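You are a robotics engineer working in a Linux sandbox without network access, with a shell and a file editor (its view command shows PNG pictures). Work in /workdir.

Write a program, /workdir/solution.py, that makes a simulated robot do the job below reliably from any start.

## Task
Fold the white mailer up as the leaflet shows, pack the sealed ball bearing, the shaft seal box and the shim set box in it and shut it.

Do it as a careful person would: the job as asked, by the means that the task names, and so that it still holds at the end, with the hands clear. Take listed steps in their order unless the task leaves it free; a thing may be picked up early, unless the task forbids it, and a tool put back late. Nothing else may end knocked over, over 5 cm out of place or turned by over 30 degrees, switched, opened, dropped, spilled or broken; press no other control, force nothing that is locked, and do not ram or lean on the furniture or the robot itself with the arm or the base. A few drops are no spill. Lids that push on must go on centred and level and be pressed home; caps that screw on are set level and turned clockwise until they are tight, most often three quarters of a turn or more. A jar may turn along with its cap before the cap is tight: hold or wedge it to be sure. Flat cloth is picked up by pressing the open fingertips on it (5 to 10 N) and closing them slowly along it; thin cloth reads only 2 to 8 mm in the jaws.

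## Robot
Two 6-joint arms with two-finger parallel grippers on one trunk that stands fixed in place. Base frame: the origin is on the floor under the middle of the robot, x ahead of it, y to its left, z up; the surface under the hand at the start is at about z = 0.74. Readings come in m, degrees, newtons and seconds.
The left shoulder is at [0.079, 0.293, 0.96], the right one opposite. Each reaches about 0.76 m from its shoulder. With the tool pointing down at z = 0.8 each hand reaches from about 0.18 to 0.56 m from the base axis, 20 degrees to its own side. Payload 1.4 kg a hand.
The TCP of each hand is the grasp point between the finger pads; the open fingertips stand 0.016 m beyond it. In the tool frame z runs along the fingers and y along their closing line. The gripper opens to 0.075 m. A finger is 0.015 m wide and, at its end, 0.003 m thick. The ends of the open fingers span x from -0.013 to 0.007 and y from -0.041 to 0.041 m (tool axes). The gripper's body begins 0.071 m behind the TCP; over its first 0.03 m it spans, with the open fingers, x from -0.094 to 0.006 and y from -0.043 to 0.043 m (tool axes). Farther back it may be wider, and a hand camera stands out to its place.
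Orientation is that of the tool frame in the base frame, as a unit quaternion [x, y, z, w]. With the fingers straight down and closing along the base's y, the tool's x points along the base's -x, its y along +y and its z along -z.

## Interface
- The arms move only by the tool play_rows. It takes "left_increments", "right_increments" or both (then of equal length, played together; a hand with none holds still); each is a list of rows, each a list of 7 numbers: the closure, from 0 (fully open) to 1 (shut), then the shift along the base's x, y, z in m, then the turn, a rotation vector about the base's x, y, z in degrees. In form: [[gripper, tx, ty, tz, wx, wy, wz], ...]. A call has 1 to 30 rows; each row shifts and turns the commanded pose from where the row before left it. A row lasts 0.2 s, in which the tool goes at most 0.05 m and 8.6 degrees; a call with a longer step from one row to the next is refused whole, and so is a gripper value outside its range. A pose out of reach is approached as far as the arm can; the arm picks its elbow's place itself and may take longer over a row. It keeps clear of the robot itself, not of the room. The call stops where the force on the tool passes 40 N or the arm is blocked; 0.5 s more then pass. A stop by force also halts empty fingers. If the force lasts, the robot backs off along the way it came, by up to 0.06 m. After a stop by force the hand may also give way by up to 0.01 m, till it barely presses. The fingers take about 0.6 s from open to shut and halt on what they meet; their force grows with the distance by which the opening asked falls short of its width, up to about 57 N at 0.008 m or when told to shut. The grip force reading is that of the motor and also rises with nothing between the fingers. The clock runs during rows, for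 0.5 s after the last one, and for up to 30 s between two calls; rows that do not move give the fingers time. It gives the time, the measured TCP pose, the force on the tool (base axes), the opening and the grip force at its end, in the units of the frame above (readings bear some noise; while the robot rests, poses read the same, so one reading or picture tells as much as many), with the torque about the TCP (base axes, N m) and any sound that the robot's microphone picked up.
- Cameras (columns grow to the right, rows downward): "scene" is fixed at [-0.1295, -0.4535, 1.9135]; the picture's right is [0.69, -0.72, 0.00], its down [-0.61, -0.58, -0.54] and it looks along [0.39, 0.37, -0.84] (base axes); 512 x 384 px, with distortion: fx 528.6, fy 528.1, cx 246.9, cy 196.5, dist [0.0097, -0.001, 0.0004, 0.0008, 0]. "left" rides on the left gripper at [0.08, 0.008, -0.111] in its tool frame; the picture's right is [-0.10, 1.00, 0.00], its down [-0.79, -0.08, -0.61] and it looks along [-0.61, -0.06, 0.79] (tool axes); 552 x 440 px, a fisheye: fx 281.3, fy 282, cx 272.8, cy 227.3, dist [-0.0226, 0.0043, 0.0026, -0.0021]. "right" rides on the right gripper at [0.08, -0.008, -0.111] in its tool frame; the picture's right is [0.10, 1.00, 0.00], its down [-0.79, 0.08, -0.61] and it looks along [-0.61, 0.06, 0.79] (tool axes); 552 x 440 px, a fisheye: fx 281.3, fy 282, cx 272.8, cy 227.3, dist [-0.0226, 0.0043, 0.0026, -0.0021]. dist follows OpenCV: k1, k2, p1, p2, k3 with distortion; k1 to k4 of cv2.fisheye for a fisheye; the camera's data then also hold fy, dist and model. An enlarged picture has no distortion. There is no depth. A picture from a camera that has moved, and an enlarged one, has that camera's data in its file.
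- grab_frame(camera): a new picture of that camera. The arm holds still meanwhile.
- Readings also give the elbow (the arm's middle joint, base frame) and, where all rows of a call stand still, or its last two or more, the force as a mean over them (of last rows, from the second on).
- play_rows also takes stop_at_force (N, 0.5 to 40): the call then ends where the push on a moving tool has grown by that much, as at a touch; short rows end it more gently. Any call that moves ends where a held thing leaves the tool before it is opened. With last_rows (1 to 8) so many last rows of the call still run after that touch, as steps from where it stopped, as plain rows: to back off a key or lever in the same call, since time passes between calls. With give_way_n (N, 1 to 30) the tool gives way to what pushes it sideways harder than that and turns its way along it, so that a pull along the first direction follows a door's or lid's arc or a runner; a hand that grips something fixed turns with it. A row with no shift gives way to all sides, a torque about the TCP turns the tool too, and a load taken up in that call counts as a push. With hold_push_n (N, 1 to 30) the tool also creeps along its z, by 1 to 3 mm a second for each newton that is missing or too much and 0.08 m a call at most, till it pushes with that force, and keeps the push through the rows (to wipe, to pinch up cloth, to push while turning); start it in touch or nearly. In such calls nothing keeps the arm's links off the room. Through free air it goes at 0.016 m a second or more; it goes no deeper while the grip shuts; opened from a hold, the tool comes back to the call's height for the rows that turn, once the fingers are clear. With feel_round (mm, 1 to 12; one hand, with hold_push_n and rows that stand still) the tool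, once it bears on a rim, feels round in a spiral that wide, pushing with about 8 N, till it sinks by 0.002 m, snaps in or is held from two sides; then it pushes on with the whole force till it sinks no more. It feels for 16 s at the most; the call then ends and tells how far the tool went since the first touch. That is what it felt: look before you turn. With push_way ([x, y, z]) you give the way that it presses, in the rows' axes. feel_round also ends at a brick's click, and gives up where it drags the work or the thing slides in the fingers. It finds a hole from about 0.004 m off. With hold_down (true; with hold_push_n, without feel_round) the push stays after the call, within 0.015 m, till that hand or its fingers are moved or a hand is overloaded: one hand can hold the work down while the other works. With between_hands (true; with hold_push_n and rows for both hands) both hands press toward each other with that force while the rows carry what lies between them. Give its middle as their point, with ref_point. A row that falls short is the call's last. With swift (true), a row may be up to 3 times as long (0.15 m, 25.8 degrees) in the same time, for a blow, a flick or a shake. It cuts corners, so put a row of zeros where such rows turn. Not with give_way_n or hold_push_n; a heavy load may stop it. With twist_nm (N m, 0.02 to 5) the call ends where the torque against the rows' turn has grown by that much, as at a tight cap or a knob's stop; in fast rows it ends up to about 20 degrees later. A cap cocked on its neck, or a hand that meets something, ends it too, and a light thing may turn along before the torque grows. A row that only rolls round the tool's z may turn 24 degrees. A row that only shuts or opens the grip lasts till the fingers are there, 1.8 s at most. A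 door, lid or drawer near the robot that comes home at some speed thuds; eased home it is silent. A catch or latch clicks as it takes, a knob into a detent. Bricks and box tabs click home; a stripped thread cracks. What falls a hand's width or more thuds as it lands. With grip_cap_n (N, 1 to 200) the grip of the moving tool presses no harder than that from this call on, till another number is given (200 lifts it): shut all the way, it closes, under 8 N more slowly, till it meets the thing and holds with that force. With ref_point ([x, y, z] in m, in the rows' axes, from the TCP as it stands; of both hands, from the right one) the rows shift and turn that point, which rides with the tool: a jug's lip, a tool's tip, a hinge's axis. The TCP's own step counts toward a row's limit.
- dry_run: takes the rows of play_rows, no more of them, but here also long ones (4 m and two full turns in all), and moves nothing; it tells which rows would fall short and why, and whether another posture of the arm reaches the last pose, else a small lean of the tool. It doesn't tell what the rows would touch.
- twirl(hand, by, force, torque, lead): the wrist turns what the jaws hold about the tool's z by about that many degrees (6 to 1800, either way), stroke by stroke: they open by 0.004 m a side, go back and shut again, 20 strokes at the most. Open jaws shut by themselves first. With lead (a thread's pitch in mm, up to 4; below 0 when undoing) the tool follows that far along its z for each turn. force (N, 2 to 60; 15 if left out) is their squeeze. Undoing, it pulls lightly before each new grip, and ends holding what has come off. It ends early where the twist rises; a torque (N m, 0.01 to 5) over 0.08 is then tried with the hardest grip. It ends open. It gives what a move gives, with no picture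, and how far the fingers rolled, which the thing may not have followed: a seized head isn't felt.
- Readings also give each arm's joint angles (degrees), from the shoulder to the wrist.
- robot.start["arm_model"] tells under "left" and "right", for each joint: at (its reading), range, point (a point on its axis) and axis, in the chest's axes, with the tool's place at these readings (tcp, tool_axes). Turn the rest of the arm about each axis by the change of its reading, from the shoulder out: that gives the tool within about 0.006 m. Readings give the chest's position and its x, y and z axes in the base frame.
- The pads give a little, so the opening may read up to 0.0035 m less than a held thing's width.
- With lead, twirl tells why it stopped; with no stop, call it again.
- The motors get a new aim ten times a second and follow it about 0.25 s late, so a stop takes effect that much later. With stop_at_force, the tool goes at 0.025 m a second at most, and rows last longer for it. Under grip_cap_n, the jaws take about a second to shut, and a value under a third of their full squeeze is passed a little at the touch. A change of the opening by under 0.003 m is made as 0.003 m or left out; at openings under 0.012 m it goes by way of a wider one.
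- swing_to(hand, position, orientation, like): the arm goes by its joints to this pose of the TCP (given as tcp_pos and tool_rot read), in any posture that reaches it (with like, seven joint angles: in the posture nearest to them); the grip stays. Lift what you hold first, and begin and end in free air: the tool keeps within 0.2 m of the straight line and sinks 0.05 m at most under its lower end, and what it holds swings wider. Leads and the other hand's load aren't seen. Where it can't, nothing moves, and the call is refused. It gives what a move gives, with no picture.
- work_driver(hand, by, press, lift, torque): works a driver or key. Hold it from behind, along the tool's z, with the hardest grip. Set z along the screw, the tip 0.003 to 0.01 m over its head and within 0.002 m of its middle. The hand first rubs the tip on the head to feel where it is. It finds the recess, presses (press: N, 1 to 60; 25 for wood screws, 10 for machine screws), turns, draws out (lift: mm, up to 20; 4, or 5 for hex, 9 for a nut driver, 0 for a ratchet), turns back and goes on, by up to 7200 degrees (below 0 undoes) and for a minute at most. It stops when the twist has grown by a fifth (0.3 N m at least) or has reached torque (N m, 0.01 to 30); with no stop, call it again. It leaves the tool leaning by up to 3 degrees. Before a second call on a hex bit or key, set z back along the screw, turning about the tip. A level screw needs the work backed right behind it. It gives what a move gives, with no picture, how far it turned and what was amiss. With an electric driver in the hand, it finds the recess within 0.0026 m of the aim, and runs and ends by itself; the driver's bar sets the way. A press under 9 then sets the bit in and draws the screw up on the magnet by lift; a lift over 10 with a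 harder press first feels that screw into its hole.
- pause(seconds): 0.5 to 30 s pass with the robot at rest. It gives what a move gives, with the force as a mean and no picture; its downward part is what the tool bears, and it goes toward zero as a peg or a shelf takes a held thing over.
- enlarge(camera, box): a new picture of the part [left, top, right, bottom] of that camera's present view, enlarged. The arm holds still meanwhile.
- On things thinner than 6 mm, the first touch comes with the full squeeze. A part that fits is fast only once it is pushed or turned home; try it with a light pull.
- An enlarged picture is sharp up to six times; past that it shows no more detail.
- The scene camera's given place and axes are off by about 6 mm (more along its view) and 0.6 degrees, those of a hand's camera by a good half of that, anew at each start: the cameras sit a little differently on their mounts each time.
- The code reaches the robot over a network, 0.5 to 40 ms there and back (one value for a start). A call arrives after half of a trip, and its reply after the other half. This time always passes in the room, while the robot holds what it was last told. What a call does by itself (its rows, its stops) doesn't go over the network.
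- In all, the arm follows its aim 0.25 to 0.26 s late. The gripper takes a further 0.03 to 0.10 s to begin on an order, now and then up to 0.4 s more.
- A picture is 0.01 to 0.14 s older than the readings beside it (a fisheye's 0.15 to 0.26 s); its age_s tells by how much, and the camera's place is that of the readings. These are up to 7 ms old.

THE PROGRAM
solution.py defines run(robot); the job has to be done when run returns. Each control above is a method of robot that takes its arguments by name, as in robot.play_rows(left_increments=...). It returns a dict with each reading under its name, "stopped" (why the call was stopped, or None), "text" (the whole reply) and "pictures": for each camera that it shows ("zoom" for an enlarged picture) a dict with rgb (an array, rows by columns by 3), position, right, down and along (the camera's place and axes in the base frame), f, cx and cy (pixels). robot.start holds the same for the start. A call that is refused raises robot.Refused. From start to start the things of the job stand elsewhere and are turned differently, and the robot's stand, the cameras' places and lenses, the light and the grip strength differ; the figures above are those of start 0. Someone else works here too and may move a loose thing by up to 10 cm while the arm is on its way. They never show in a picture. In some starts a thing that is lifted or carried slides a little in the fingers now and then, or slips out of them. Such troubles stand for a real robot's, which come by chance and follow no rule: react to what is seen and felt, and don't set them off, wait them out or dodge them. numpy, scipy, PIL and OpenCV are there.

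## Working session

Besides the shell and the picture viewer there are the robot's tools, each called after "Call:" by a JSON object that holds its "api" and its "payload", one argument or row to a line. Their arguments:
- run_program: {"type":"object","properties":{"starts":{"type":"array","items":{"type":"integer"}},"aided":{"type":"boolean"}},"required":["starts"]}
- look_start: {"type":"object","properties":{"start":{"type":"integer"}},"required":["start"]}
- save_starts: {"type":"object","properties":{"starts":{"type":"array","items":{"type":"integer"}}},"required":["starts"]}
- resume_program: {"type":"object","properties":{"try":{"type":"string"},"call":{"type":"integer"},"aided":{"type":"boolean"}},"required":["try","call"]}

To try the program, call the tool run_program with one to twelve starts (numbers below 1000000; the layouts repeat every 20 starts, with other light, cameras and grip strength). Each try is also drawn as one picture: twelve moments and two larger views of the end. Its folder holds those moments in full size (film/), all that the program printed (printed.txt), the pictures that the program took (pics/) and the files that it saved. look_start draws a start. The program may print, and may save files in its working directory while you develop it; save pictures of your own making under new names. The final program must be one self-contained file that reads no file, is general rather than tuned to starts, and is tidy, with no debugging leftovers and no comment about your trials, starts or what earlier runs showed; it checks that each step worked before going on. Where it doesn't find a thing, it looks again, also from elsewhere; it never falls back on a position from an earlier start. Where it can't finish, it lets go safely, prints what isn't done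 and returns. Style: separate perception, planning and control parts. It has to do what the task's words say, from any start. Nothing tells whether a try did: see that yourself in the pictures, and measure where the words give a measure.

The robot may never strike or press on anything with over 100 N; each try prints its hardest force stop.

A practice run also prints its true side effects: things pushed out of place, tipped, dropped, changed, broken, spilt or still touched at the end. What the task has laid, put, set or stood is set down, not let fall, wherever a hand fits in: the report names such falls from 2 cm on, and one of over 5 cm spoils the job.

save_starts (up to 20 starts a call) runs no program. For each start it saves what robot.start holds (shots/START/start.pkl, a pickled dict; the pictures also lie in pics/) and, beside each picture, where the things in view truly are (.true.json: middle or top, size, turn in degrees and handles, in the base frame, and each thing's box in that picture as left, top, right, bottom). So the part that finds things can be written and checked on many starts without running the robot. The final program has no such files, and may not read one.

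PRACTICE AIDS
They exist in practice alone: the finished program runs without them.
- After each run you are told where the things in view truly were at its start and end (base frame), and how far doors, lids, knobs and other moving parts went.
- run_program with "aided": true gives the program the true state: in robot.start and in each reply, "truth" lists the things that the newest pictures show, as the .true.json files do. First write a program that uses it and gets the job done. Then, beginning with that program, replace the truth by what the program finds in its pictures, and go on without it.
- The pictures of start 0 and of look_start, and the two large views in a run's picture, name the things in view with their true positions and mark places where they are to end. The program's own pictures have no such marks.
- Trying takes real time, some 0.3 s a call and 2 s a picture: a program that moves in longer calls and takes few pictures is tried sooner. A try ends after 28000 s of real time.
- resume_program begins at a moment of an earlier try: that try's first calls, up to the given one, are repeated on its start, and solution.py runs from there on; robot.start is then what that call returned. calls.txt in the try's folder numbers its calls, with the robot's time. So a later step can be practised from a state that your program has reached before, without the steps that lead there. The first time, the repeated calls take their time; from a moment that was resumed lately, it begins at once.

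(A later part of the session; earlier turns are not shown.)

```bash
cd /workdir && cat src/f_job.py
```

```text
PARK = {hand: Station(np.eye(4), hand).pose(tool(30, 10), [320, -345, 960]) for hand in HANDS}
SLANT = tool(90, 30)
SET_TIME = 6
NIP = 15
HIGH = 170
FULL_GRIP = 200
TRIES = 3
STROKES = ((38, 9.3), (44, 8.6), (42, 9.7), (38, 7.8), (46, 9.2))
SIDE_WALL = ("outer wall", "wall top", "inner wall")


class Hands:
    """Moves that all steps of the job share."""

    def __init__(self, arms, eyes):
        self.arms = arms
        self.eyes = eyes

    def station(self, hand):
        return Station(self.eyes.frame, hand)

    def route(self, hand, way, height=105):
        """The ways up from where the hand is, across above that height (mm) and down to a pose."""
        level = TABLE + height * MM
        up, over = self.arms.aim(hand).copy(), way.pose.copy()
        for p in (up, over):
            p[2, 3] += max(0, level - apply(p, np.array(TIP) * MM)[2])
        ease = [Way(pose(place=[0, 0, min(rest, over[2, 3] - way.pose[2, 3])]) @ way.pose, step=step)
                for rest, step in ((0.025, 25), (0.008, 10), (0, 4))]
        return [Way(up, load=NO_LOAD), Way(over, gap=way.gap, free=True, step=40), *ease, Way(rows=2)]

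    def travel(self, ways, height=105):
        """Brings free hands to the ends of these ways, and goes on once if the move is cut short."""
        for _ in range(2):
            arrived = self.arms.move({hand: self.route(hand, way, height) for hand, way in ways.items()})
            for hand in ways:
                self.arms.resume(hand)
            if arrived:
                return

    def go(self, ways, height=105):
        self.travel(ways, height)
        self.arms.settle(*ways)

    def park(self, *hands):
        self.travel({hand: Way(PARK[hand]) for hand in hands})

    def hold(self, hand, u, v, rot=SLANT, force=18, brace=0 * Z, other=None, height=105, z=CARD):
        """Presses the card down with one hand, while the other goes to its own start."""
        above, press = self.station(hand).hold(u, v, rot, force, brace, z)
        self.go({hand: above, **({OTHER[hand]: other} if other else {})}, height)
        self.arms.move({hand: press})

    def hold_rim(self, hand, other, height):
        self.hold(hand, -45, -84, tool(0, 55), 12, other=other, height=height, z=RIM - 2)

    def let_go(self, *hands):
        self.arms.move({hand: [Way(load=NO_LOAD, rows=3), Way(raised(self.arms.aim(hand), 15), step=8)] for hand in hands})

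    def relax(self, hand):
        """The ways that take the load off a hand where it stands, so that it does not jump when its jaws open."""
        return [Way(self.arms.where(hand), load=NO_LOAD, rows=3), Way(rows=2)]

    def drop_card(self, hand, gap=30, distance=45):
        """Opens the jaws and draws the fingers back along themselves."""
        back = self.arms.where(hand) @ pose(place=-distance * MM * Z)
        self.arms.move({hand: [*self.relax(hand), Way(gap=gap, rows=3), Way(back, step=12)]})

    def pinch(self, hand, way):
        """Shuts the jaws, and tells whether they have card between them."""
        self.arms.move({hand: [way]}, grip_cap_n=FULL_GRIP)
        return 0.9 < self.arms.opening(hand) < 7

    def inspect(self, expect={}, vantage=None):
        """Looks at the mailer with both hands, if need be again from higher up."""
        rot, place = vantage or (VANTAGE if self.eyes.angles["right outer wall"] < 45 else LID_VANTAGE)
        for shift in ((0, 0, 0), (20, 0, 70), (-20, -40, 50)):
            self.travel({hand: self.station(hand).way(rot, np.add(place, shift), gap=OPEN) for hand in HANDS})
            if self.eyes.look(expect):
                return
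        raise Trouble("the mailer was lost from sight")

    def until(self, done, step, trouble):
        """Does a step till it has worked."""
        for _ in range(2 * TRIES):
            if done():
                return
            step()
        if not done():
            raise Trouble(trouble)

    def repeat(self, step, least, *names):
        """Does a step till some panels rest at that angle or more."""
        self.until(lambda: min(self.eyes.angles[name] for name in names) >= least, step, f"the {' and '.join(names)} would not stay folded")

    def withdraw(self):
        """Takes the load off both hands, opens them and lifts them clear."""
        self.arms.move({hand: [*self.relax(hand), Way(gap=max(30, self.arms.opening(hand) + 8), rows=3)] for hand in HANDS},
                       grip_cap_n=FULL_GRIP)
        self.travel({hand: Way(PARK[hand], gap=OPEN) for hand in HANDS}, 220)


class Packer(Hands):
    """Finds the parts, sets them aside and packs them."""

    def search(self, part):
        """Looks over the table with both hands till one sees the part."""
        for rot, place in SEARCH:
            self.travel({hand: Station(np.eye(4), hand).way(rot, place, gap=OPEN) for hand in HANDS}, HIGH)
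            if any(self.eyes.sight(part, [self.eyes.view(self.eyes.shoot(hand))]) for hand in (part.hand, OTHER[part.hand])):
                return
        raise Trouble(f"the {part.name} is nowhere to be seen")

    def holds(self, part):
        return abs(self.arms.opening(part.hand) - part.size[1] + 1) < 5

    def close_in(self, part, grasp):
        """Brings the open jaws down round a part, looking again on the way, and tells the grasp, or None if the part is not there."""
        hand = part.hand
        self.go({hand: Way(raised(grasp, 55), gap=OPEN)}, HIGH)
        for height, leeway, step in ((24, 20, 12), (0, 6, 6)):
            if not self.eyes.sight(part, [self.eyes.view(self.eyes.shoot(hand))]):
                return None
            guess, grasp = grasp, min((found[0] for found in grasps(part, self.eyes.parts[part])), key=lambda p: apart(p, grasp)[1])
            if apart(grasp, guess)[0] > leeway * MM or apart(grasp, guess)[1] > 15:
                return None
            self.arms.move({hand: [Way(raised(grasp, height), step=step), Way(rows=2)]})
        return grasp if apply(self.arms.where(hand) - grasp, np.array(TIP) * MM)[2] < 6 * MM else None

    def pick(self, part):
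        """Takes a part up, and tells the grasp and its lean."""
        hand, arm = part.hand, self.arms.arm[part.hand]
        self.park(OTHER[hand])
        for _ in range(8):
            if part not in self.eyes.parts:
                self.search(part)
            others = self.eyes.others(part)
            grasp, lean = min(grasps(part, self.eyes.parts.pop(part)),
                              key=lambda found: arm.strain(found[0]) + found[1] / 100 + crowding(found[0], others) / 5)
            grasp = self.close_in(part, grasp)
            if grasp is None:
                continue
            self.arms.settle(hand, within=2)
            self.arms.move({hand: [Way(gap=0), Way(rows=6)]}, grip_cap_n=part.squeeze)
            if self.holds(part) and self.carry(part, [Way(raised(grasp, CARRY), step=10)]):
                del self.eyes.parts[part]
                return grasp, lean
            self.arms.move({hand: [Way(gap=OPEN, rows=3), Way(raised(grasp, 55))]})
        raise Trouble(f"the {part.name} could not be picked up")

    def carry(self, part, ways):
        """Moves a part, and tells whether it is still in the jaws."""
        self.arms.move({part.hand: ways}, carrying=True)
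        return self.holds(part)

    def put(self, part, over, down, up):
        """Carries a part over a place, sets it down unless it has slipped out, and lifts the open jaws from there."""
        if self.carry(part, over):
            self.arms.settle(part.hand, within=2)
            shift = pose(place=-self.eyes.askew(part))
            self.carry(part, [Way(shift @ way.pose, step=way.step) for way in down] + [Way(rows=2)])
            self.arms.move({part.hand: [Way(gap=part.size[1] + 10), Way(rows=3), up, Way(rows=2)]})
        else:
            self.travel({part.hand: up._replace(gap=OPEN)})

    def make_room(self, needed):
        """Sets aside the parts that lie on these plots of the table."""
        for part in PARTS:
            shoulder = self.arms.arm[part.hand].chain.points[0]
            for _ in range(TRIES):
                if part not in self.eyes.parts:
                    self.search(part)
                if not (under_part(part, self.eyes.parts[part], 2) & needed).any():
                    break
                grasp, lean = self.pick(part)
                place = free_place(part, lean, grasp[:3, 3], shoulder, needed, self.eyes.table, self.eyes.others(part))
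                self.put(part, *aside(lean, place))
                self.eyes.sight(part, [self.eyes.view(self.eyes.shoot(part.hand))])

    def pack(self, part):
        """Sets a part down in the box. One that slips out on the way is looked for and taken again."""
        for _ in range(4):
            self.put(part, *self.station(part.hand).set_down(part, *self.pick(part)))
            if self.eyes.in_box(part):
                self.eyes.packed.add(part)
            self.inspect()
            if part in self.eyes.packed:
                return
        raise Trouble(f"the {part.name} could not be packed")


class Tray(Hands):
    """Lays the blank out and folds it into an open tray."""

    def survey(self):
        """Finds the blank, and looks at it from several sides to learn the arms' errors."""
        for height in (0, 30, 60):
            self.eyes.frame, sightings = None, []
            for rot, place in SURVEY:
                shift = pose(place=[0, 0 if self.eyes.frame is None else 0.6 * self.eyes.frame[1, 3], height * MM])
                self.arms.move({hand: [Way(Station(shift, hand).pose(rot, place), gap=OPEN, free=True, step=40), Way(rows=3)]
                                for hand in HANDS})
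                for hand in HANDS:
                    self.arms.resume(hand)
                    shot = self.eyes.shoot(hand)
                    sightings.append((shot, self.eyes.sight_blank(shot)))
            if self.eyes.learn(sightings):
                return
        raise Trouble("the blank was not seen well enough")

    def bring(self, goal, slide_to):
        """Slides the mailer till it is near a pose."""
        def near(distance, angle):
            return np.less(apart(self.eyes.frame, goal), (distance * MM, angle)).all()

        for _ in range(TRIES + 1):
            if not near(9, 3.5):
                slide_to(goal)
                self.inspect()
        if not near(30, 10):
            raise Trouble("the mailer would not slide into place")

    def tow(self, goal, hand="right"):
        """Slides the tray to a pose by its front wall."""
        self.park(OTHER[hand])
        self.go({hand: self.station(hand).on_front(80, gap=30)}, HIGH)
        self.arms.move({hand: [self.station(hand).on_front(step=10)]})
        if self.pinch(hand, Way(gap=0, rows=4)):
            self.arms.move({hand: [Station(frame, hand).on_front() for frame in between(self.eyes.frame, goal)] + [Way(rows=2)]})
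            self.arms.settle(hand, within=3)
            self.eyes.frame = goal
        self.drop_card(hand)

    def drag(self, spots, goal):
        """Slides the blank to a pose under a fingertip of each hand, on the spot that suits its arm."""
        start = self.eyes.frame
        chosen = {hand: min(((*place, tool(yaw), 5) for place in spots for yaw in (-20, 20, 60)),
                            key=lambda hold: sum(self.arms.arm[hand].strain(Station(frame, hand).hold(*hold)[0].pose)
                                                 for frame in (start, goal))) for hand in HANDS}
        holds = {hand: self.station(hand).hold(*chosen[hand]) for hand in HANDS}
        self.go({hand: holds[hand][0] for hand in HANDS})
        self.arms.move({hand: holds[hand][1] for hand in HANDS})
        self.arms.move({hand: slide(hand, between(start, goal), *chosen[hand]) for hand in HANDS})
        self.let_go(*HANDS)
        self.eyes.frame = goal

    def pry(self, hand, plan):
        """Pries a flat panel up by its edge."""
        _, bear, rise, off = plan
        self.arms.move({hand: bear})
        self.arms.follow(hand, rise)
        self.arms.move({hand: off})

    def raise_wing(self):
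        """Stands the lid's right wing up as a handle."""
        pry, under, over, away = self.station("right").wing_lift()
        lifted = self.eyes.angles["right lid wing"] > 16
        self.hold("left", 185, -60, tool(90, 38, 10), 17, 2.5 * V, under[0] if lifted else pry[0], 60)
        if not lifted:
            self.pry("right", pry)
        self.arms.move({"right": under})
        self.arms.follow("right", over)
        self.arms.move({"right": away})
        self.let_go("left")
        self.inspect({"right lid wing": 52})

    def fold_back_wall(self, hand="right"):
        self.repeat(self.raise_wing, 28 if self.eyes.angles["back wall"] < 20 else 0, "right lid wing")
        reach, over, away = self.station(hand).back_fold(self.eyes.angles)
        self.hold(OTHER[hand], -18, -45, tool(90, 30, 10), other=reach[0], height=60)
        self.arms.move({hand: reach[1:]})
        self.arms.settle(hand)
        if self.pinch(hand, Way(gap=0, rows=3)) and self.arms.follow(hand, over, hold=SET_TIME):
            self.arms.move({hand: away})
        else:
            self.drop_card(hand)
        self.let_go(OTHER[hand])
        self.inspect({"back wall": 77, "lid": -60, "right lid wing": 42, "left back ear": -10, "right back ear": -10})

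    def start_front_wall(self, hand="right"):
        above, stand, nip, roll, off = self.station(hand).front_start()
        self.park(OTHER[hand])
        self.go({hand: above}, 60)
        self.arms.move({hand: stand})
        self.arms.move({hand: nip}, grip_cap_n=NIP)
        self.arms.move({hand: roll})
        self.arms.move({hand: off})
        self.inspect({"front wall": 19})

    def fold_front_wall(self, hand="right"):
        self.repeat(self.start_front_wall, 12, "front wall")
        under, over, away = self.station(hand).front_lift(self.eyes.angles["front wall"])
        self.hold(OTHER[hand], 20, -50, tool(90, 36), 23, -1.5 * U, under[0], 60)
        self.arms.move({hand: under[1:]}, grip_cap_n=FULL_GRIP)
        self.arms.follow(hand, over, hold=SET_TIME)
        self.arms.move({hand: away})
        self.let_go(OTHER[hand])
        self.inspect({"front wall": 85, "left front ear": -10, "right front ear": -10})

    def fold_ears(self, hand):
        angles = self.eyes.angles
        self.hold(OTHER[hand], 0, -195, tool(-10), 10)
        for wall in ("front", "back"):
            if angles[f"{hand} {wall} ear"] >= 72:
                continue
            reach, pinch, over, away = self.station(hand).ear_twist(wall, angles[wall + " wall"], angles[f"{hand} {wall} ear"])
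            self.go({hand: reach[0]}, 85)
            self.arms.move({hand: reach[1:]})
            if self.pinch(hand, pinch):
                self.arms.follow(hand, over, 8, 2)
                self.arms.move({hand: away})
            else:
                self.drop_card(hand)
        self.let_go(OTHER[hand])
        self.inspect({f"{hand} {wall} ear": 85 for wall in ("front", "back")})

    def fold_side(self, hand):
        clicks = self.arms.clicks
        self.until(lambda: self.arms.clicks > clicks, partial(self.roll_side, hand), f"the {hand} wall would not lock")
        above, press = self.station(hand).side_press()
        self.park(OTHER[hand])
        self.go({hand: above}, 80)
        self.arms.move({hand: press}, grip_cap_n=FULL_GRIP)
        self.let_go(hand)
        walls = [f"{hand} {name}" for name in (*SIDE_WALL, "front ear", "back ear")]
        self.eyes.angles.update(dict.fromkeys([*walls, "front wall", "back wall"], 90))
        self.inspect({"lid": -61})

    def lift_side(self, hand):
        pry = self.station(hand).side_lift()
        self.hold(OTHER[hand], 0, -45, SLANT, 20, 2.5 * V, pry[0])
        self.pry(hand, pry)
        self.let_go(OTHER[hand])
        self.inspect({f"{hand} {name}": angle for name, angle in zip(SIDE_WALL, (6, 17, 1))})

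    def roll_side(self, hand):
        """Rolls a side wall in over its ears and locks it. One that gets away from the fingers is let spring back."""
        other, names = OTHER[hand], [f"{hand} {name}" for name in SIDE_WALL]
        sprung = self.eyes.angles[names[-1]] > 35
        self.until(lambda: sprung or spot(names[-1], self.eyes.angles, 0, SIGN[hand] * 228.9)[2] > 20, partial(self.lift_side, hand),
                   f"the {hand} wall would not come off the table")
        under, rise, sink, home = self.station(hand).side_roll(sprung)
        self.hold(other, 0, -45, SLANT, 20, 2.5 * V, under[0])
        self.arms.move({hand: under})
        turned = self.arms.follow(hand, rise) and self.outward(hand, self.arms.aim(hand)) + 7 > self.outward(hand, self.arms.where(hand))
        self.let_go(other)
        if turned:
            self.eyes.angles.update(dict.fromkeys(names, 90))
        if turned and self.turn_down(hand, sink, home):
            self.arms.move({hand: [*self.relax(hand), Way(gap=28, rows=2), self.station(hand).astride_side(85)]})
        else:
            self.drop_card(hand, OPEN, 80)
            self.inspect(dict(zip(names, (55, 50, 55) if turned else (42, 30, 10))))

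    def outward(self, hand, place):
        """How far (mm) the fingertips of a pose are from the box's middle, toward the hand's own side."""
        return SIGN[hand] * apply(inverse(self.eyes.frame) @ place, np.array(TIP) * MM)[1] / MM

    def turn_down(self, hand, sink, home):
        """Turns the inner wall down into its slots. For the first side, the other hand stands the back wall upright."""
        other, angles = OTHER[hand], self.eyes.angles
        reach, draw, away = self.station(other).steady(angles["back wall"], angles[other + " back ear"])
        first = angles[other + " inner wall"] < 90
        if first:
            self.go({other: reach[0]}, 85)
            self.arms.move({other: reach[1:] + draw})
        clicks = self.arms.clicks
        if self.arms.follow(hand, sink) and self.arms.move({hand: home}):
            for height, gap in STROKES:
                if self.arms.clicks > clicks or not self.stroke(hand, height, gap):
                    break
        if first:
            self.arms.move({other: away})
        return self.arms.clicks > clicks

    def stroke(self, hand, height, gap):
        """Strokes the double wall downward from a height, and tells whether the jaws had the wall between them."""
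        self.eyes.frame = self.eyes.frame @ pose(place=SIGN[hand] * (self.outward(hand, self.arms.where(hand)) - 95) * MM * V)
        self.arms.move({hand: [*self.relax(hand), Way(gap=20), Way(rows=2), self.station(hand).astride_side(height, step=6), Way(rows=2)]})
        self.arms.move({hand: [Way(gap=gap), Way(rows=6)]})
        return 6 < self.arms.opening(hand) < 17 and self.arms.move({hand: self.station(hand).side_stroke(height, self.arms.squeeze(hand))})


class Lid(Hands):
    """Folds the lid's wings and its tuck, and shuts it."""

    def twist_wing(self, side):
        """The hand on the wing's side can turn it only so far; the other hand does the rest."""
        name = side + " lid wing"
        hand, first, last, time = (side, 20, 136, 2) if self.eyes.angles[name] < 62 else (OTHER[side], 84, 147, SET_TIME)
        reach, pinch, over, away = self.station(side).wing_twist(self.eyes.angles, self.eyes.angles[name], first, last)
        self.park(OTHER[hand])
        self.go({hand: reach[0]}, HIGH)
        self.arms.move({hand: reach[1:]})
        if self.pinch(hand, pinch):
            self.arms.move({hand: over})
            self.arms.wait(time)
            self.arms.move({hand: away})
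        else:
            self.drop_card(hand)
        self.inspect({name: round(0.58 * last), "lid": -60})

    def twist_tuck(self, hand="right"):
        beyond, draw, pinch, over, away = self.station(hand).tuck_twist(self.eyes.angles)
        self.hold_rim(OTHER[hand], beyond, HIGH)
        self.arms.move({hand: draw})
        if self.pinch(hand, pinch):
            self.arms.move({hand: over})
            self.arms.move({hand: away})
        else:
            self.drop_card(hand)
        self.let_go(OTHER[hand])
        self.inspect({"lid": -14, "tuck": 60})

    def shut(self, hand="right"):
        other, angles = OTHER[hand], self.eyes.angles
        beyond, bend, enter, home = self.station(hand).lid_tuck(angles["back wall"] + angles["lid"], angles["tuck"])
        if angles["lid"] < 15:
            self.hold_rim(other, beyond, 240)
        else:
            self.go({hand: beyond}, 240)
        self.arms.track(hand, bend, [0, 2])
        self.let_go(other)
        self.arms.move({other: [self.station(other).way(*SHUT_VANTAGE, gap=OPEN)]})
        self.arms.track(hand, enter, [2])
        self.arms.move({hand: home})
        self.arms.wait(SET_TIME)
        self.let_go(hand)
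        self.eyes.angles.update({side + " lid wing": 89 for side in HANDS})
        self.inspect({"lid": 88, "tuck": 78}, SHUT_VANTAGE)


class Job(Packer, Tray, Lid):
    """The steps of the leaflet, with the packing before the lid."""

    def lay_out(self):
        place = first_place(self.eyes.table)
        self.make_room(swept(self.eyes.frame, place) | wing_work(place) | tray_work(SECOND_PLACE))
        self.inspect()
        self.bring(place, partial(self.drag, [(-10, -140), (45, -140), (95, -122)]))

    def move_on(self):
        self.make_room(swept(self.eyes.frame, SECOND_PLACE) | tray_work(SECOND_PLACE))
        self.bring(SECOND_PLACE, partial(self.drag, [(-10, -140)]))

    def steps(self):
        def fold(what, step, least, *names):
            return "fold " + what, partial(self.repeat, step, least, *names)

        return [("find the blank", self.survey), ("lay it out", self.lay_out),
                fold("the back wall", self.fold_back_wall, 66, "back wall"), ("move it on", self.move_on),
                fold("the front wall", self.fold_front_wall, 72, "front wall"),
                *(fold(f"the {side} ears", partial(self.fold_ears, side), 72, side + " front ear", side + " back ear") for side in HANDS[::-1]),
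                *((f"fold the {side} wall", partial(self.fold_side, side)) for side in HANDS),
                *(("pack the " + part.name, partial(self.pack, part)) for part in PARTS),
                *(fold(f"the {side} wing", partial(self.twist_wing, side), 82, side + " lid wing") for side in HANDS),
                ("draw the tray near", partial(self.bring, LAST_PLACE, self.tow)),
                fold("the tuck", self.twist_tuck, 45, "tuck"), fold("the lid shut", self.shut, 81, "lid")]


def run(robot):
    arms = Arms(robot)
    job = Job(arms, Eyes(arms))
    steps = job.steps()
    try:
        while steps:
            steps[0][1]()
            del steps[0]
        print("The mailer is packed and shut.")
    except (Trouble, robot.Refused) as trouble:
        print(f"Stopped, as {trouble}. Not done: " + ", ".join(name for name, _ in steps) + ".")
    job.withdraw()
```

```bash
cd /workdir && cat src/c_plan.py
```

```text
# ======================================================================================
# Planning
# ======================================================================================

OPEN = 75.0
DOWN = np.diag([-1.0, 1.0, -1.0])
MIRROR = np.diag([1.0, -1.0, 1.0, 1.0])
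RIM = 65.7
U, V, Z = np.eye(3)

# One leg of a path: the pose, jaw opening (mm) and load (N, N m) to end with (None: as they are),
# the longest step (mm), the least number of rows, and whether to go by the joints.
Way = namedtuple("Way", "pose gap load step rows free", defaults=(None, None, None, 25, 1, False))
NO_LOAD = np.zeros(6)


def tool(yaw=0, out=0, lean=0):
    """The right hand pointing down, turned by yaw, with its wrist out to its side and leaning toward the robot."""
    return rot_y(-lean) @ rot_x(out) @ rot_z(yaw) @ DOWN


def spot(panel, angles, u, v, z=CARD / 2):
    """Where a point of the flat blank is at these fold angles (mm)."""
    return apply(panel_pose(panel, angles), np.array([u, v, z]) * MM) / MM


def crease_moment(length, angle):
    """What it takes to bend a crease of that length (mm) by an angle from its rest, in N m."""
    return 1.2 * length * MM * np.clip(angle / 7, -1, 1)


def ramp(x, *pairs):
    return np.interp(x, *zip(*pairs))


def rolled(outer, turn):
    """The angles of the right side's creases when they have that turn in all."""
    top = ramp(turn - outer, (0, 0), (100, 80), (160, 90))
    return {"right outer wall": outer, "right wall top": top, "right inner wall": turn - outer - top}


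def behind(rot, gap, inward):
    """The lower corner of the face of the open finger that pushes along inward."""
    return 7, -np.sign(rot[:, 1] @ inward) * gap / 2, 16


def foremost(rot, way):
    """The part of the shut fingertips that leads along a way."""
    x, y, _ = np.clip(12 * (way @ rot), -1, 1)
    return 1 + 6 * x, CARD * y, 16


class Station:
    """Paths on the mailer. They are written for the right hand and mirrored for the left."""

    def __init__(self, frame, hand):
        self.frame = frame
        self.flip = MIRROR if hand == "left" else np.eye(4)

    def pose(self, rot, place, point=TIP, carrier=np.eye(4)):
        """The pose that has a point of the tool at a place, perhaps on a panel that carries it."""
        local = pose(rot, (np.array(place, float) - rot @ np.array(point, float)) * MM)
        return self.frame @ self.flip @ carrier @ local @ self.flip

    def way(self, rot, place, point=TIP, carrier=np.eye(4), push=None, at=None, twist=(0, 0, 0), **options):
        """A leg to that pose. The tool pushes (N) at its point, or at another place, and twists (N m)."""
        goal = self.pose(rot, place, point, carrier)
        if push is not None:
            frame = self.frame @ self.flip
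            force = frame[:3, :3] @ np.array(push, float)
            where = apply(carrier, np.array(place) * MM) if at is None else np.array(at) * MM
            torque = frame[:3, :3] @ np.array(twist, float) * np.linalg.det(self.flip)
            options["load"] = np.r_[force, np.cross(apply(frame, where) - goal[:3, 3], force) + torque]
        return Way(goal, **options)

    # ---- Holding the card down

    def hold(self, u, v, rot, force, brace=0 * Z, z=CARD):
        """The way above a place, and the ways to press on it, braced against what the other hand will do."""
        place, point = np.array([u, v, z]), foremost(rot, -Z)
        return (self.way(rot, place + 12 * Z, point, gap=0),
                [self.way(rot, place, point, step=5), self.way(rot, place, point, push=-force * Z, rows=3),
                 self.way(rot, place, point, push=brace - force * Z, rows=2)])

    # ---- Prying a flat panel up by the friction of a fingertip on its edge, then swinging it from behind

    def pry(self, rot, gap, edge, inward, crease, top, squeeze):
        """The way beside the edge, the ways to bear on it, the ways up along edge(angle), and the ways off."""
        point, flat = behind(rot, gap, inward), edge(0) * [1, 1, 0]
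        bear = [self.way(rot, flat - 5 * inward - 5 * Z, point, step=4),
                self.way(rot, flat + 12 * inward - 4 * Z, point, rows=4),
                self.way(rot, flat + 14 * inward - Z, point, rows=4),
                self.way(rot, flat - 3 * Z, point, rows=4, push=squeeze * inward),
                self.way(rot, flat + Z, point, rows=4, push=squeeze * inward)]
        rise = []
        for angle in spaced(0, top, top / 10):
            across = unit(edge(angle + 1) - edge(angle))
            lift = crease_moment(crease, angle) * np.radians(1) / (np.linalg.norm(edge(angle + 1) - edge(angle)) * MM)
            rise.append(self.way(rot, edge(angle), point, push=lift * across + squeeze * (across[2] * inward - across @ inward * Z)))
        off = [self.way(rot, edge(0.55 * top), point, push=2 * inward, rows=3),
               self.way(rot, edge(0.55 * top) - 14 * inward, point, load=NO_LOAD, rows=2)]
        return self.way(rot, flat - 5 * inward + 8 * Z, point, gap=gap), bear, rise, off

    def swing(self, rot, gap, hinge, inward, width, angle, effort=0, **options):
        """A finger behind a panel: the edge lies on the finger's face, from upright on its tip lies on the panel."""
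        along, across = sind(angle) * Z - cosd(angle) * inward, cosd(angle) * Z + sind(angle) * inward
        place = np.array([*hinge, CARD / 2]) + width * along - CARD / 2 * across
        place += ramp(angle, (75, 10), (95, 0)) * unit(0.17 * inward - Z) - ramp(angle, (75, 0), (95, 13)) * along
        push = effort / (width * MM) * across + ramp(angle, (40, 2), (75, 0)) * inward
        return self.way(rot, place, behind(rot, gap, inward), gap=gap, **({"push": push} if effort else {}), **options)

    def wing_lift(self):
        rot, hinge, width = tool(0, 10, 20), (190, -86.8), 53.9

        def edge(angle):
            return spot("right lid wing", {"right lid wing": angle}, 190, -86.8 - width, 0)

        def way(angle, effort=0, more=0, **options):
            return self.swing(rot, 56, hinge, V, width + more, angle, effort * crease_moment(110, angle), **options)

        under = [way(13, more=9, step=6), way(17, step=6)]
        away = [way(75, load=NO_LOAD, rows=2), way(45, step=15), way(35, more=25)]
        return self.pry(rot, 56, edge, V, 110, 42, 6), under, [way(a, 1) for a in spaced(17, 105, 7.5)], away

    def front_start(self, v=-60, press=24):
        """One fingertip stands on the floor behind the crease, the other nips the edge, and the hand rolls over the first."""
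        def way(lean, span, z, press=0, effort=0, **options):
            rot, turn = tool(90, 8, lean), effort * crease_moment(190, 3 - lean)
            return self.way(rot, [-54, v, z], behind(rot, span, -U), twist=turn * V,
                            push=turn / 0.063 * (cosd(lean) * Z - sind(lean) * U) - press * Z, **options)

        stand = [way(4, OPEN, CARD, step=4), way(3, OPEN, CARD, press, rows=6)]
        nip = [way(3, 70, CARD, press, gap=0, rows=5), Way(rows=3)]
        roll = [way(lean, 69, CARD, press, 1) for lean in spaced(3, -43, 3.5)]
        off = [way(-22, 69, CARD, 15, rows=6), way(-22, OPEN, CARD, 6, gap=OPEN, rows=3), way(-22, OPEN, 20, load=NO_LOAD)]
        return way(4, OPEN, 12, gap=OPEN), stand, nip, roll, off

    def front_lift(self, start):
        hinge, width = (-61.5, -70), 62.7

        def way(angle, effort=0, more=0, **options):
            rot, gap = tool(90, ramp(angle, (15, 8), (100, 35)), 10), ramp(angle, (50, 56), (110, 36))
            return self.swing(rot, gap, hinge, U, width + more, angle, effort * crease_moment(190, angle), **options)

        first = max(15, start - 9)
        under = [way(first - 3, more=9, step=6), way(first, step=6)]
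        away = [way(a, (a - 75) / 80) for a in spaced(152, 80, 9)] + [way(70, load=NO_LOAD, rows=2), way(70, more=30)]
        return under, [way(a, 1) for a in spaced(first, 152, 6.6)], away

    # ---- The back wall, carried by the lid's wing with the lid folding back

    def on_wing(self, back, lid, wing, depth=17, effort=0, **options):
        wall, top = effort * crease_moment(190, back), effort * crease_moment(175, lid)
        carrier = panel_pose("right lid wing", {"back wall": back, "lid": lid, "right lid wing": wing})
        return self.way(rot_z(4) @ tool(0, 90), [170, -86.8 - depth, CARD / 2], carrier=carrier,
                        push=(cosd(back) * Z - sind(back) * U) * (wall - top) / 0.063, twist=-top * V,
                        at=[61.5 + 63 * cosd(back), -60, 63 * sind(back)], **options)

    def back_fold(self, angles):
        wall, lid, wing = (angles[name] for name in ("back wall", "lid", "right lid wing"))

        def way(angle):
            fade, bend = ramp(angle, (wall, 1), (wall + 45, 0)), ramp([angle, wall], (40, 0), (75, -32), (152, -108))
            return self.on_wing(angle, bend[0] + fade * (lid - bend[1]), 35 + fade * (wing - 35), effort=1, step=15)

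        reach = [self.on_wing(wall, lid, wing + 8, 85, gap=24), self.on_wing(wall, lid, wing + 3, 58), self.on_wing(wall, lid, wing, step=8)]
        back = [self.on_wing(152 - 66 * t, -108 + 52 * t, 35, effort=1 - t, step=15) for t in spaced(0, 1, 0.1)]
        away = [Way(load=NO_LOAD, rows=2), Way(gap=34, rows=3), self.on_wing(86, -56, 35, 85, step=15)]
        return reach, [way(angle) for angle in spaced(wall, 152, 5)], back + away

    # ---- An ear pinched and twisted, far enough to spring back to a right angle

    def on_ear(self, wall, wall_angle, angle, back=0, turn=0, tilt=0, effort=0, **options):
        sign, ear = -1 if wall == "front" else 1, f"right {wall} ear"
        rot = np.array([[0, 0, -sign], [-sign, 0, 0], [0, 1, 0]]) @ rot_y(0 if wall == "front" else -35)
        return self.way(rot_x(turn) @ rot_y(-tilt) @ rot, [sign * (61.5 + 42), -94.8 - 34, CARD / 2 - tilt / 8],
                        (1 + turn / 4, 0, 16 + back), panel_pose(ear, {wall + " wall": wall_angle, ear: angle}),
                        push=0 * Z, twist=-sign * effort * crease_moment(57, angle) * Z, **options)

    def ear_twist(self, wall, wall_angle, start):
        """A front ear is met turned, to spare the wrist's range; a back ear tilted, to pass the lid's wing."""
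        first, tilt, gap = (max(start, 18), 0, 56) if wall == "front" else (start, 20, 26)

        def way(angle, back=0, **options):
            return self.on_ear(wall, wall_angle + tilt * ramp(angle, (start, 0.4), (50, 0)), angle, back, **options)

        reach = [self.on_ear(wall, wall_angle, start, back, start - first, tilt, gap=gap, step=10) for back in (38, 0)]
        return (reach, way(first, gap=0, rows=6), [way(a, effort=1) for a in spaced(first, 152, 6.4)],
                [way(a, effort=(a - 86) / 66) for a in spaced(152, 86, 6.4)] + [Way(gap=24, rows=2), way(86, 45, step=15)])

    def steady(self, wall_angle, ear_angle):
        """A back ear pinched and drawn down: it stands the back wall upright against the weight of the lid."""
        reach = [self.on_ear("back", wall_angle, ear_angle, back, gap=26, step=10) for back in (38, 0)]
        draw = [self.on_ear("back", angle, ear_angle) for angle in spaced(wall_angle, 89, 3)]
        return reach, [Way(gap=0, rows=4), *draw, Way(rows=2)], [Way(gap=24, rows=3), self.on_ear("back", 87, ear_angle, 45, step=15)]

    # ---- A side wall rolled in: one finger turns the inner wall over, the other comes to back the outer wall

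    def side_lift(self):
        def edge(turn):
            return spot("right inner wall", rolled(0.35 * turn, turn), 0, -228.9, 0)

        return self.pry(tool(0, 10, 8), 56, edge, V, 180, 75, 5)

    def on_side(self, turn):
        """The inner fingertip on the inner wall, when the side's three creases have that turn in all."""
        angles = rolled(ramp(turn, (25, 6), (47, 14), (75, 33), (125, 82), (145, 90)), turn)
        depth = ramp(turn, (65, 40), (110, 43), (135, 44), (180, 44), (245, 55), (270, 52))
        tip = spot("right inner wall", angles, -8, -168 - depth, 0)
        if turn < 65:
            tip = spot("right inner wall", angles, -8, -228.9, 0) + 21 * (cosd(65) * V - sind(65) * Z)
        out = ramp(turn, (150, 45), (180, 40), (215, 15), (248, -5), (270, 0))
        span = (tip[1] + 99.6) / cosd(out) + 55 * sind(max(0, -out))
        gap = ramp(turn, (70, 0), (135, 74), (168, 74), (180, min(74, span)))
        across = np.array([0, sind(turn), cosd(turn)])
        push = ramp(turn, (25, 1), (115, 1.3), (135, 3)) * across if turn < 180 else -3 * Z
        return self.way(tool(0, out, 8), tip, (1, gap / 2, 16), gap=gap, push=push)

    def side_roll(self, sprung):
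        """The ways under the side, those that raise it, that turn its inner wall down, and that close it.

        A side that has sprung back is raised by the outer finger, as its inner wall is bent over already."""
        def low(v, z, gap=0, **options):
            return self.way(tool(0, 45, 8), [-8, v, z], (1, -gap / 2, 16), gap=gap, **options)

        if sprung:
            over, under = 195, [low(-172, 66, 74), low(-138, 32, 74, step=8)]
            rise = [*(low(v, 31, 74, push=4 * V) for v in spaced(-138, -100, 5)), self.on_side(over)._replace(rows=6)]
        else:
            over, under = 167, [low(-250, 24), low(-236, 9, step=8), low(-219, 9, step=8)]
            rise = [*map(self.on_side, spaced(20, over, 7))]
        return under, rise, [*map(self.on_side, spaced(over, 240, 7))], [*map(self.on_side, spaced(240, 270, 4))]

    def astride_side(self, z, **options):
        return self.way(tool(0, 0, 8), [-8, -95, z], **options)

    def side_stroke(self, height, squeeze):
        """The jaws slide down the double wall. It closes as they get farther from its top, and they drag its tabs into their slots."""
        return [self.astride_side(z, push=-min(1.5 * squeeze, 16) * Z, rows=rows) for z, rows in ((height - 2, 4), (height - 26, 10))]

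    def side_press(self):
        """The way above the double wall, and the ways to press its top home."""
        def way(z, **options):
            return self.way(tool(90), [0, -93, z], **options)

        return way(78, gap=0), [way(67, step=4), way(66, push=-21 * Z, rows=5), Way(rows=2)]

    def on_front(self, z=42, **options):
        """The jaws astride the front wall of the finished tray."""
        return self.way(tool(90, 20), [-61.5, -35, z], **options)

    # ---- The lid's wings and its tuck, each pinched and twisted

    def wing_twist(self, angles, start, first, last):
        """The tool meets the wing at the first angle that its wrist allows, and turns it on to the last."""
        first, rest = max(start, first), max(0.58 * last, first)

        def way(angle, depth=20, turn=0, effort=0, **options):
            carrier = panel_pose("right lid wing", {**angles, "right lid wing": angle})
            return self.way(rot_x(-turn) @ rot_z(-20) @ tool(0, 90), [192 - depth / 3, -86.8 - depth, CARD / 2 - turn / 5],
                            carrier=carrier, push=0 * Z, twist=-effort * crease_moment(110, 90) * carrier[:3, 0], **options)

        return ([way(start, depth, first - start, gap=36, step=12) for depth in (70, 20)], way(first, gap=0, rows=5),
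                [way(a, effort=1) for a in spaced(first, last, 6.4)],
                [way(a, effort=(a - rest) / (last - rest)) for a in spaced(last, rest, 6.4)] + [Way(gap=26, rows=2), way(rest, 70, step=15)])

    def tuck_twist(self, angles):
        """An open finger draws the lid up by the tuck's edge, till the tuck stands between the jaws."""
        wall, start = angles["back wall"], angles["back wall"] + angles["lid"]

        def at(slope, angle, reach):
            return spot("tuck", {"back wall": wall, "lid": slope - wall, "tuck": angle}, 244 + reach, -20)

        def draw(slope, beyond=-3, **options):
            rot, down = tool(90, 35, 4), sind(4) * U - cosd(4) * Z
            place = at(slope, angles["tuck"], 56.6) + beyond * U + ramp(slope, (27, 17), (42, 24), (75, 38)) * down
            return self.way(rot, place, behind(rot, OPEN, -U), gap=OPEN, **options)

        def twist(slope, angle, bend=0, lift=0, reach=18, **options):
            across, turn = cosd(slope) * Z - sind(slope) * U, bend * crease_moment(165, 90)
            return self.way(tool(90, 35, slope + angle - 90), at(slope, angle, reach), at=at(slope, angle, 0), twist=-turn * V,
                            push=(lift * crease_moment(175, 90) - turn) / 0.119 * across, **options)

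        slopes = spaced(start, max(78, start + 5), 4)
        return (draw(start, 12), [draw(a, push=1.3 * (cosd(a) * Z - sind(a) * U) - 1.5 * U) for a in slopes],
                twist(74, 24, gap=0, rows=8),
                [twist(ramp(a, (24, 74), (116, 54)), a, 1) for a in spaced(24, 116, 7)] + [Way(rows=7)]
                + [twist(54 + 52 * t, 116 - 54 * t, 1 - t, t) for t in spaced(0, 1, 0.1)] + [Way(rows=10)],
                [twist(a, 62) for a in spaced(106, 82, 6)] + [Way(gap=40, rows=3), twist(82, 62, reach=80)])

    # ---- The lid shut by the open jaws: the far finger draws it over, the near one bends the tuck in

    def on_lid(self, slope, reach, lean, gap=OPEN, off=0 * Z, push=0 * Z, **options):
        """The far fingertip on the lid, that far (mm) from the tuck's crease, and near the hand that holds the box."""
        rot, place = tool(90, 30, lean), spot("lid", {"back wall": 90, "lid": slope - 90}, 244 - reach, 40, 0)
        return self.way(rot, place + off, behind(rot, gap, -U), gap=gap, push=push, **options)

    def astride(self, slope, angle, reach, off=0, **options):
        """The near fingertip on the tuck as well."""
        angles = {"back wall": 90, "lid": slope - 90, "tuck": angle}
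        span = spot("lid", angles, 244 - reach, 0, 0) - spot("tuck", angles, 244 + ramp(angle, (90, 38), (130, 34)), 0, -off)
        return self.on_lid(slope, reach, np.degrees(np.arctan2(span[2], span[0])), np.linalg.norm(span), **options)

    def lid_tuck(self, start, rest):
        """The way behind the lid, the ways that bend the tuck, those that put it in behind the front wall, and the last push."""
        over, low = max(start, 115), max(start, 136)

        def draw(slope, beyond=0):
            return self.on_lid(slope, ramp(slope, (85, 0), (100, 14)), ramp(slope, (75, 0), (115, -18), (145, 10)),
                               off=beyond * U - ramp(slope, (85, 17), (100, 0)) * Z, push=ramp(slope, (start, 0), (over + 1, -1.2)) * U)

        def bend(angle):
            return self.astride(over, angle, ramp(angle, (rest, 14), (128, 40)),
                                push=ramp(angle, (rest, -1), (90, 1), (128, 1.5)) * U - ramp(angle, (rest, 0), (128, 6)) * Z)

        def lower(slope):
            return self.astride(slope, 128, 40, push=ramp(slope, (115, 1.5), (128, -0.5), (136, 0)) * U - ramp(slope, (130, 6), (140, 4)) * Z)

        return (draw(start, 14),
                [*map(draw, spaced(start, over, 4)), self.astride(over, rest, 14, 9, push=-U, rows=4),
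                 *map(bend, [*spaced(rest, 128, 6), 128, 128]), *map(lower, spaced(over, low, 3.5))],
                [*map(lower, spaced(low, 163, 3.4)),
                 *(self.on_lid(slope, 40, lean, gap, push=-4.5 * Z) for slope, gap, lean in ((164, 38, 26), (165, 44, 15), (167, 52, 7), (169, OPEN, 2))),
                 *(self.on_lid(slope, 40, -2, push=-5 * Z) for slope in spaced(169, 180, 2.8))],
                [self.on_lid(180, 40, -2, push=-14 * Z, rows=4)])

    # ---- The parts

    def set_down(self, part, grasp, lean):
        """The ways past the lid and over the box's wall, those down to its floor and along it, and the way up from there."""
        rot = tool(0, 0, lean) if part.across else tool(90, lean)
        taken = self.flip @ inverse(self.frame) @ grasp @ self.flip
        lowered, slid = part.places

        def way(v, z, u=2, rot=rot, **options):
            return self.way(rot, [u, v, z + GRIP_HEIGHT], **options)

        return ([way(-215, CARRY, -10, taken[:3, :3]), way(-205, CARRY, -10), way(-155, RIM + 16), way(lowered, RIM + 16), Way(rows=2)],
                [way(lowered, 14, step=14), way(lowered, 7, step=3), way(slid, 7, step=3), way(slid, CARD + 1, step=2)],
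                way(slid, RIM + 20, step=14))


GRIP_HEIGHT = 6
CARRY = 28


def raised(p, height):
    return pose(place=height * MM * Z) @ p


def grasps(part, place):
    """The poses in which the jaws can take a part, each with its lean."""
    for turn in np.arange(0, 360, part.symmetry):
        for lean in (10, 18, 26):
            rot = rot_z(heading(place) + turn) @ tool(0, 0, lean)
            yield pose(rot, place[:3, 3] + GRIP_HEIGHT * MM * Z - rot @ np.array(TIP) * MM), lean


def aside(lean, place):
    """The ways that carry a part to a place on the table and set it down there, and the way up from it."""
    rot = tool(0, 0, lean)
    down = pose(rot, place + GRIP_HEIGHT * MM * Z - rot @ np.array(TIP) * MM)
    return [Way(raised(down, CARRY)), Way(rows=2)], [Way(raised(down, 8), step=8), Way(raised(down, 1), step=2)], Way(raised(down, 55))


def patch(frame, *bounds):
    """The plots of the ground that lie in a rectangle of a frame: u from and to, v from and to."""
    uv = (GROUND - frame[:2, 3] / MM) @ frame[:2, :2]
    return ((uv > bounds[::2]) & (uv < bounds[1::2])).all(-1)


def under_blank(frame, margin=0):
    plots = (OUTLINE.label((GROUND - frame[:2, 3] / MM) @ frame[:2, :2]) < 255).astype(np.uint8)
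    return cv2.dilate(plots, np.ones((1 + 2 * round(margin / PLOT),) * 2)) > 0


def under_part(part, place, margin):
    length, width = np.array(part.size[:2]) / 2 + margin
    return patch(place, -length, length, -width, width)


def first_place(table):
    """Where the blank lies while its back wall is folded: in front of the robot, and short of what stands behind it."""
    ahead = GROUND[:, 0, 0]
    blocked = (table[:, abs(GROUND[0, :, 1]) < 110].mean(1) < 0.6) & (ahead > 560)
    return pose(place=[np.clip(ahead[blocked].min(initial=1000) - 312, 285, 325) * MM, 0, TABLE])


# Where it lies while the tray is folded, and where the tray stands while its lid is.
SECOND_PLACE = pose(place=[0.374, 0, TABLE])
LAST_PLACE = pose(rot_z(-2.5), [0.355, -0.004, TABLE])


def between(start, goal):
    """The frames through which the mailer slides."""
    distance, angle = apart(start, goal)
    return [blend(start, goal, t) for t in (0, *spaced(0, 1, 1 / max(3, distance / 0.012, angle / 3)))]


def swept(start, place):
    """The plots that the blank passes on its way to a place."""
    return np.any([under_blank(blend(start, place, t)) for t in np.linspace(0, 1, 16)], 0)


def wing_work(place):
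    """The plots that the right hand needs at the lid's wing."""
    return patch(place, 160, 270, -215, 0)


def tray_work(place):
    """The plots that the blank and the hands need while the tray is folded, and that lie under its lid."""
    return under_blank(place) | patch(place, -30, 60, -275, 275) | patch(place, -125, 300, -178, 178)


def free_place(part, lean, near, shoulder, needed, table, others):
    """Where a part is best set aside, lying lengthwise: within reach, clear of the work, of the table's edges and of others."""
    def share(plots, length, width):
        return cv2.blur(plots.astype(np.float32), (round(width / PLOT) | 1, round(length / PLOT) | 1))

    length, width = np.array(part.size[:2]) + 24
    far = np.maximum(0, np.linalg.norm(GROUND - shoulder[:2] / MM, axis=-1) - 505) + np.maximum(0, 287 + 2 * lean - GROUND[..., 0])
    cost = (3000 * share(needed | ~table, length, width) + 6000 * share(others, length, 105) + 300 * share(~table, 150, 150)
            + 5 * far + 0.15 * np.linalg.norm(GROUND - near[:2] / MM, axis=-1))
    return np.r_[GROUND.reshape(-1, 2)[cost.argmin()] * MM, TABLE]


def crowding(grasp, others):
    """How much of the room for the open fingers is taken."""
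    return sum((patch(pose(rot_z(heading(grasp)), grasp[:3, 3]), -22, 14, side - 14, side + 14) & others).sum() for side in (-42, 42))


def slide(hand, frames, u, v, rot, force):
    """The ways of a fingertip that presses on the blank and takes it through these frames."""
    ways = [Station(frame, hand).hold(u, v, rot, force)[1][1]._replace(rows=1) for frame in frames]
    for before, way in zip(ways, ways[1:]):
        way.load[:3] += 0.55 * force * unit(way.pose[:3, 3] - before.pose[:3, 3] + 1e-6 * Z)
    return ways[1:] + [ways[-1]._replace(rows=3)]


# Where the right hand stands over the mailer to look at it.
VANTAGE = tool(20, 0, 0), (-25, -135, 170)
LID_VANTAGE = tool(75, 15, 15), (70, -170, 200)
SHUT_VANTAGE = tool(85, 32, 5), (-15, -150, 190)

# Where the right hand stands (turn, place in mm) to see the blank and learn its arm's errors.
SURVEY = [(tool(0, 0, 6), (310, -125, 980)), (tool(10, 10, 25), (480, -130, 880)), (tool(0, 50, 0), (420, -150, 860)),
          (tool(-45, 5, 0), (370, -130, 850)), (tool(25, 10, 8), (370, -220, 830)), (tool(90, 35, 10), (370, -110, 850)),
          (tool(90, 5, -5), (290, -160, 830)), (tool(30, 0, -10), (340, -130, 880))]

# Where it stands to search the table.
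SEARCH = [(tool(0, 5, 15), (430, -250, 930)), (tool(10, 10, 30), (520, -190, 940)), (tool(0, 5, 0), (310, -270, 930)),
          (tool(0, 0, 10), (400, -120, 960)), (tool(-20, 20, 20), (480, -330, 900))]
```

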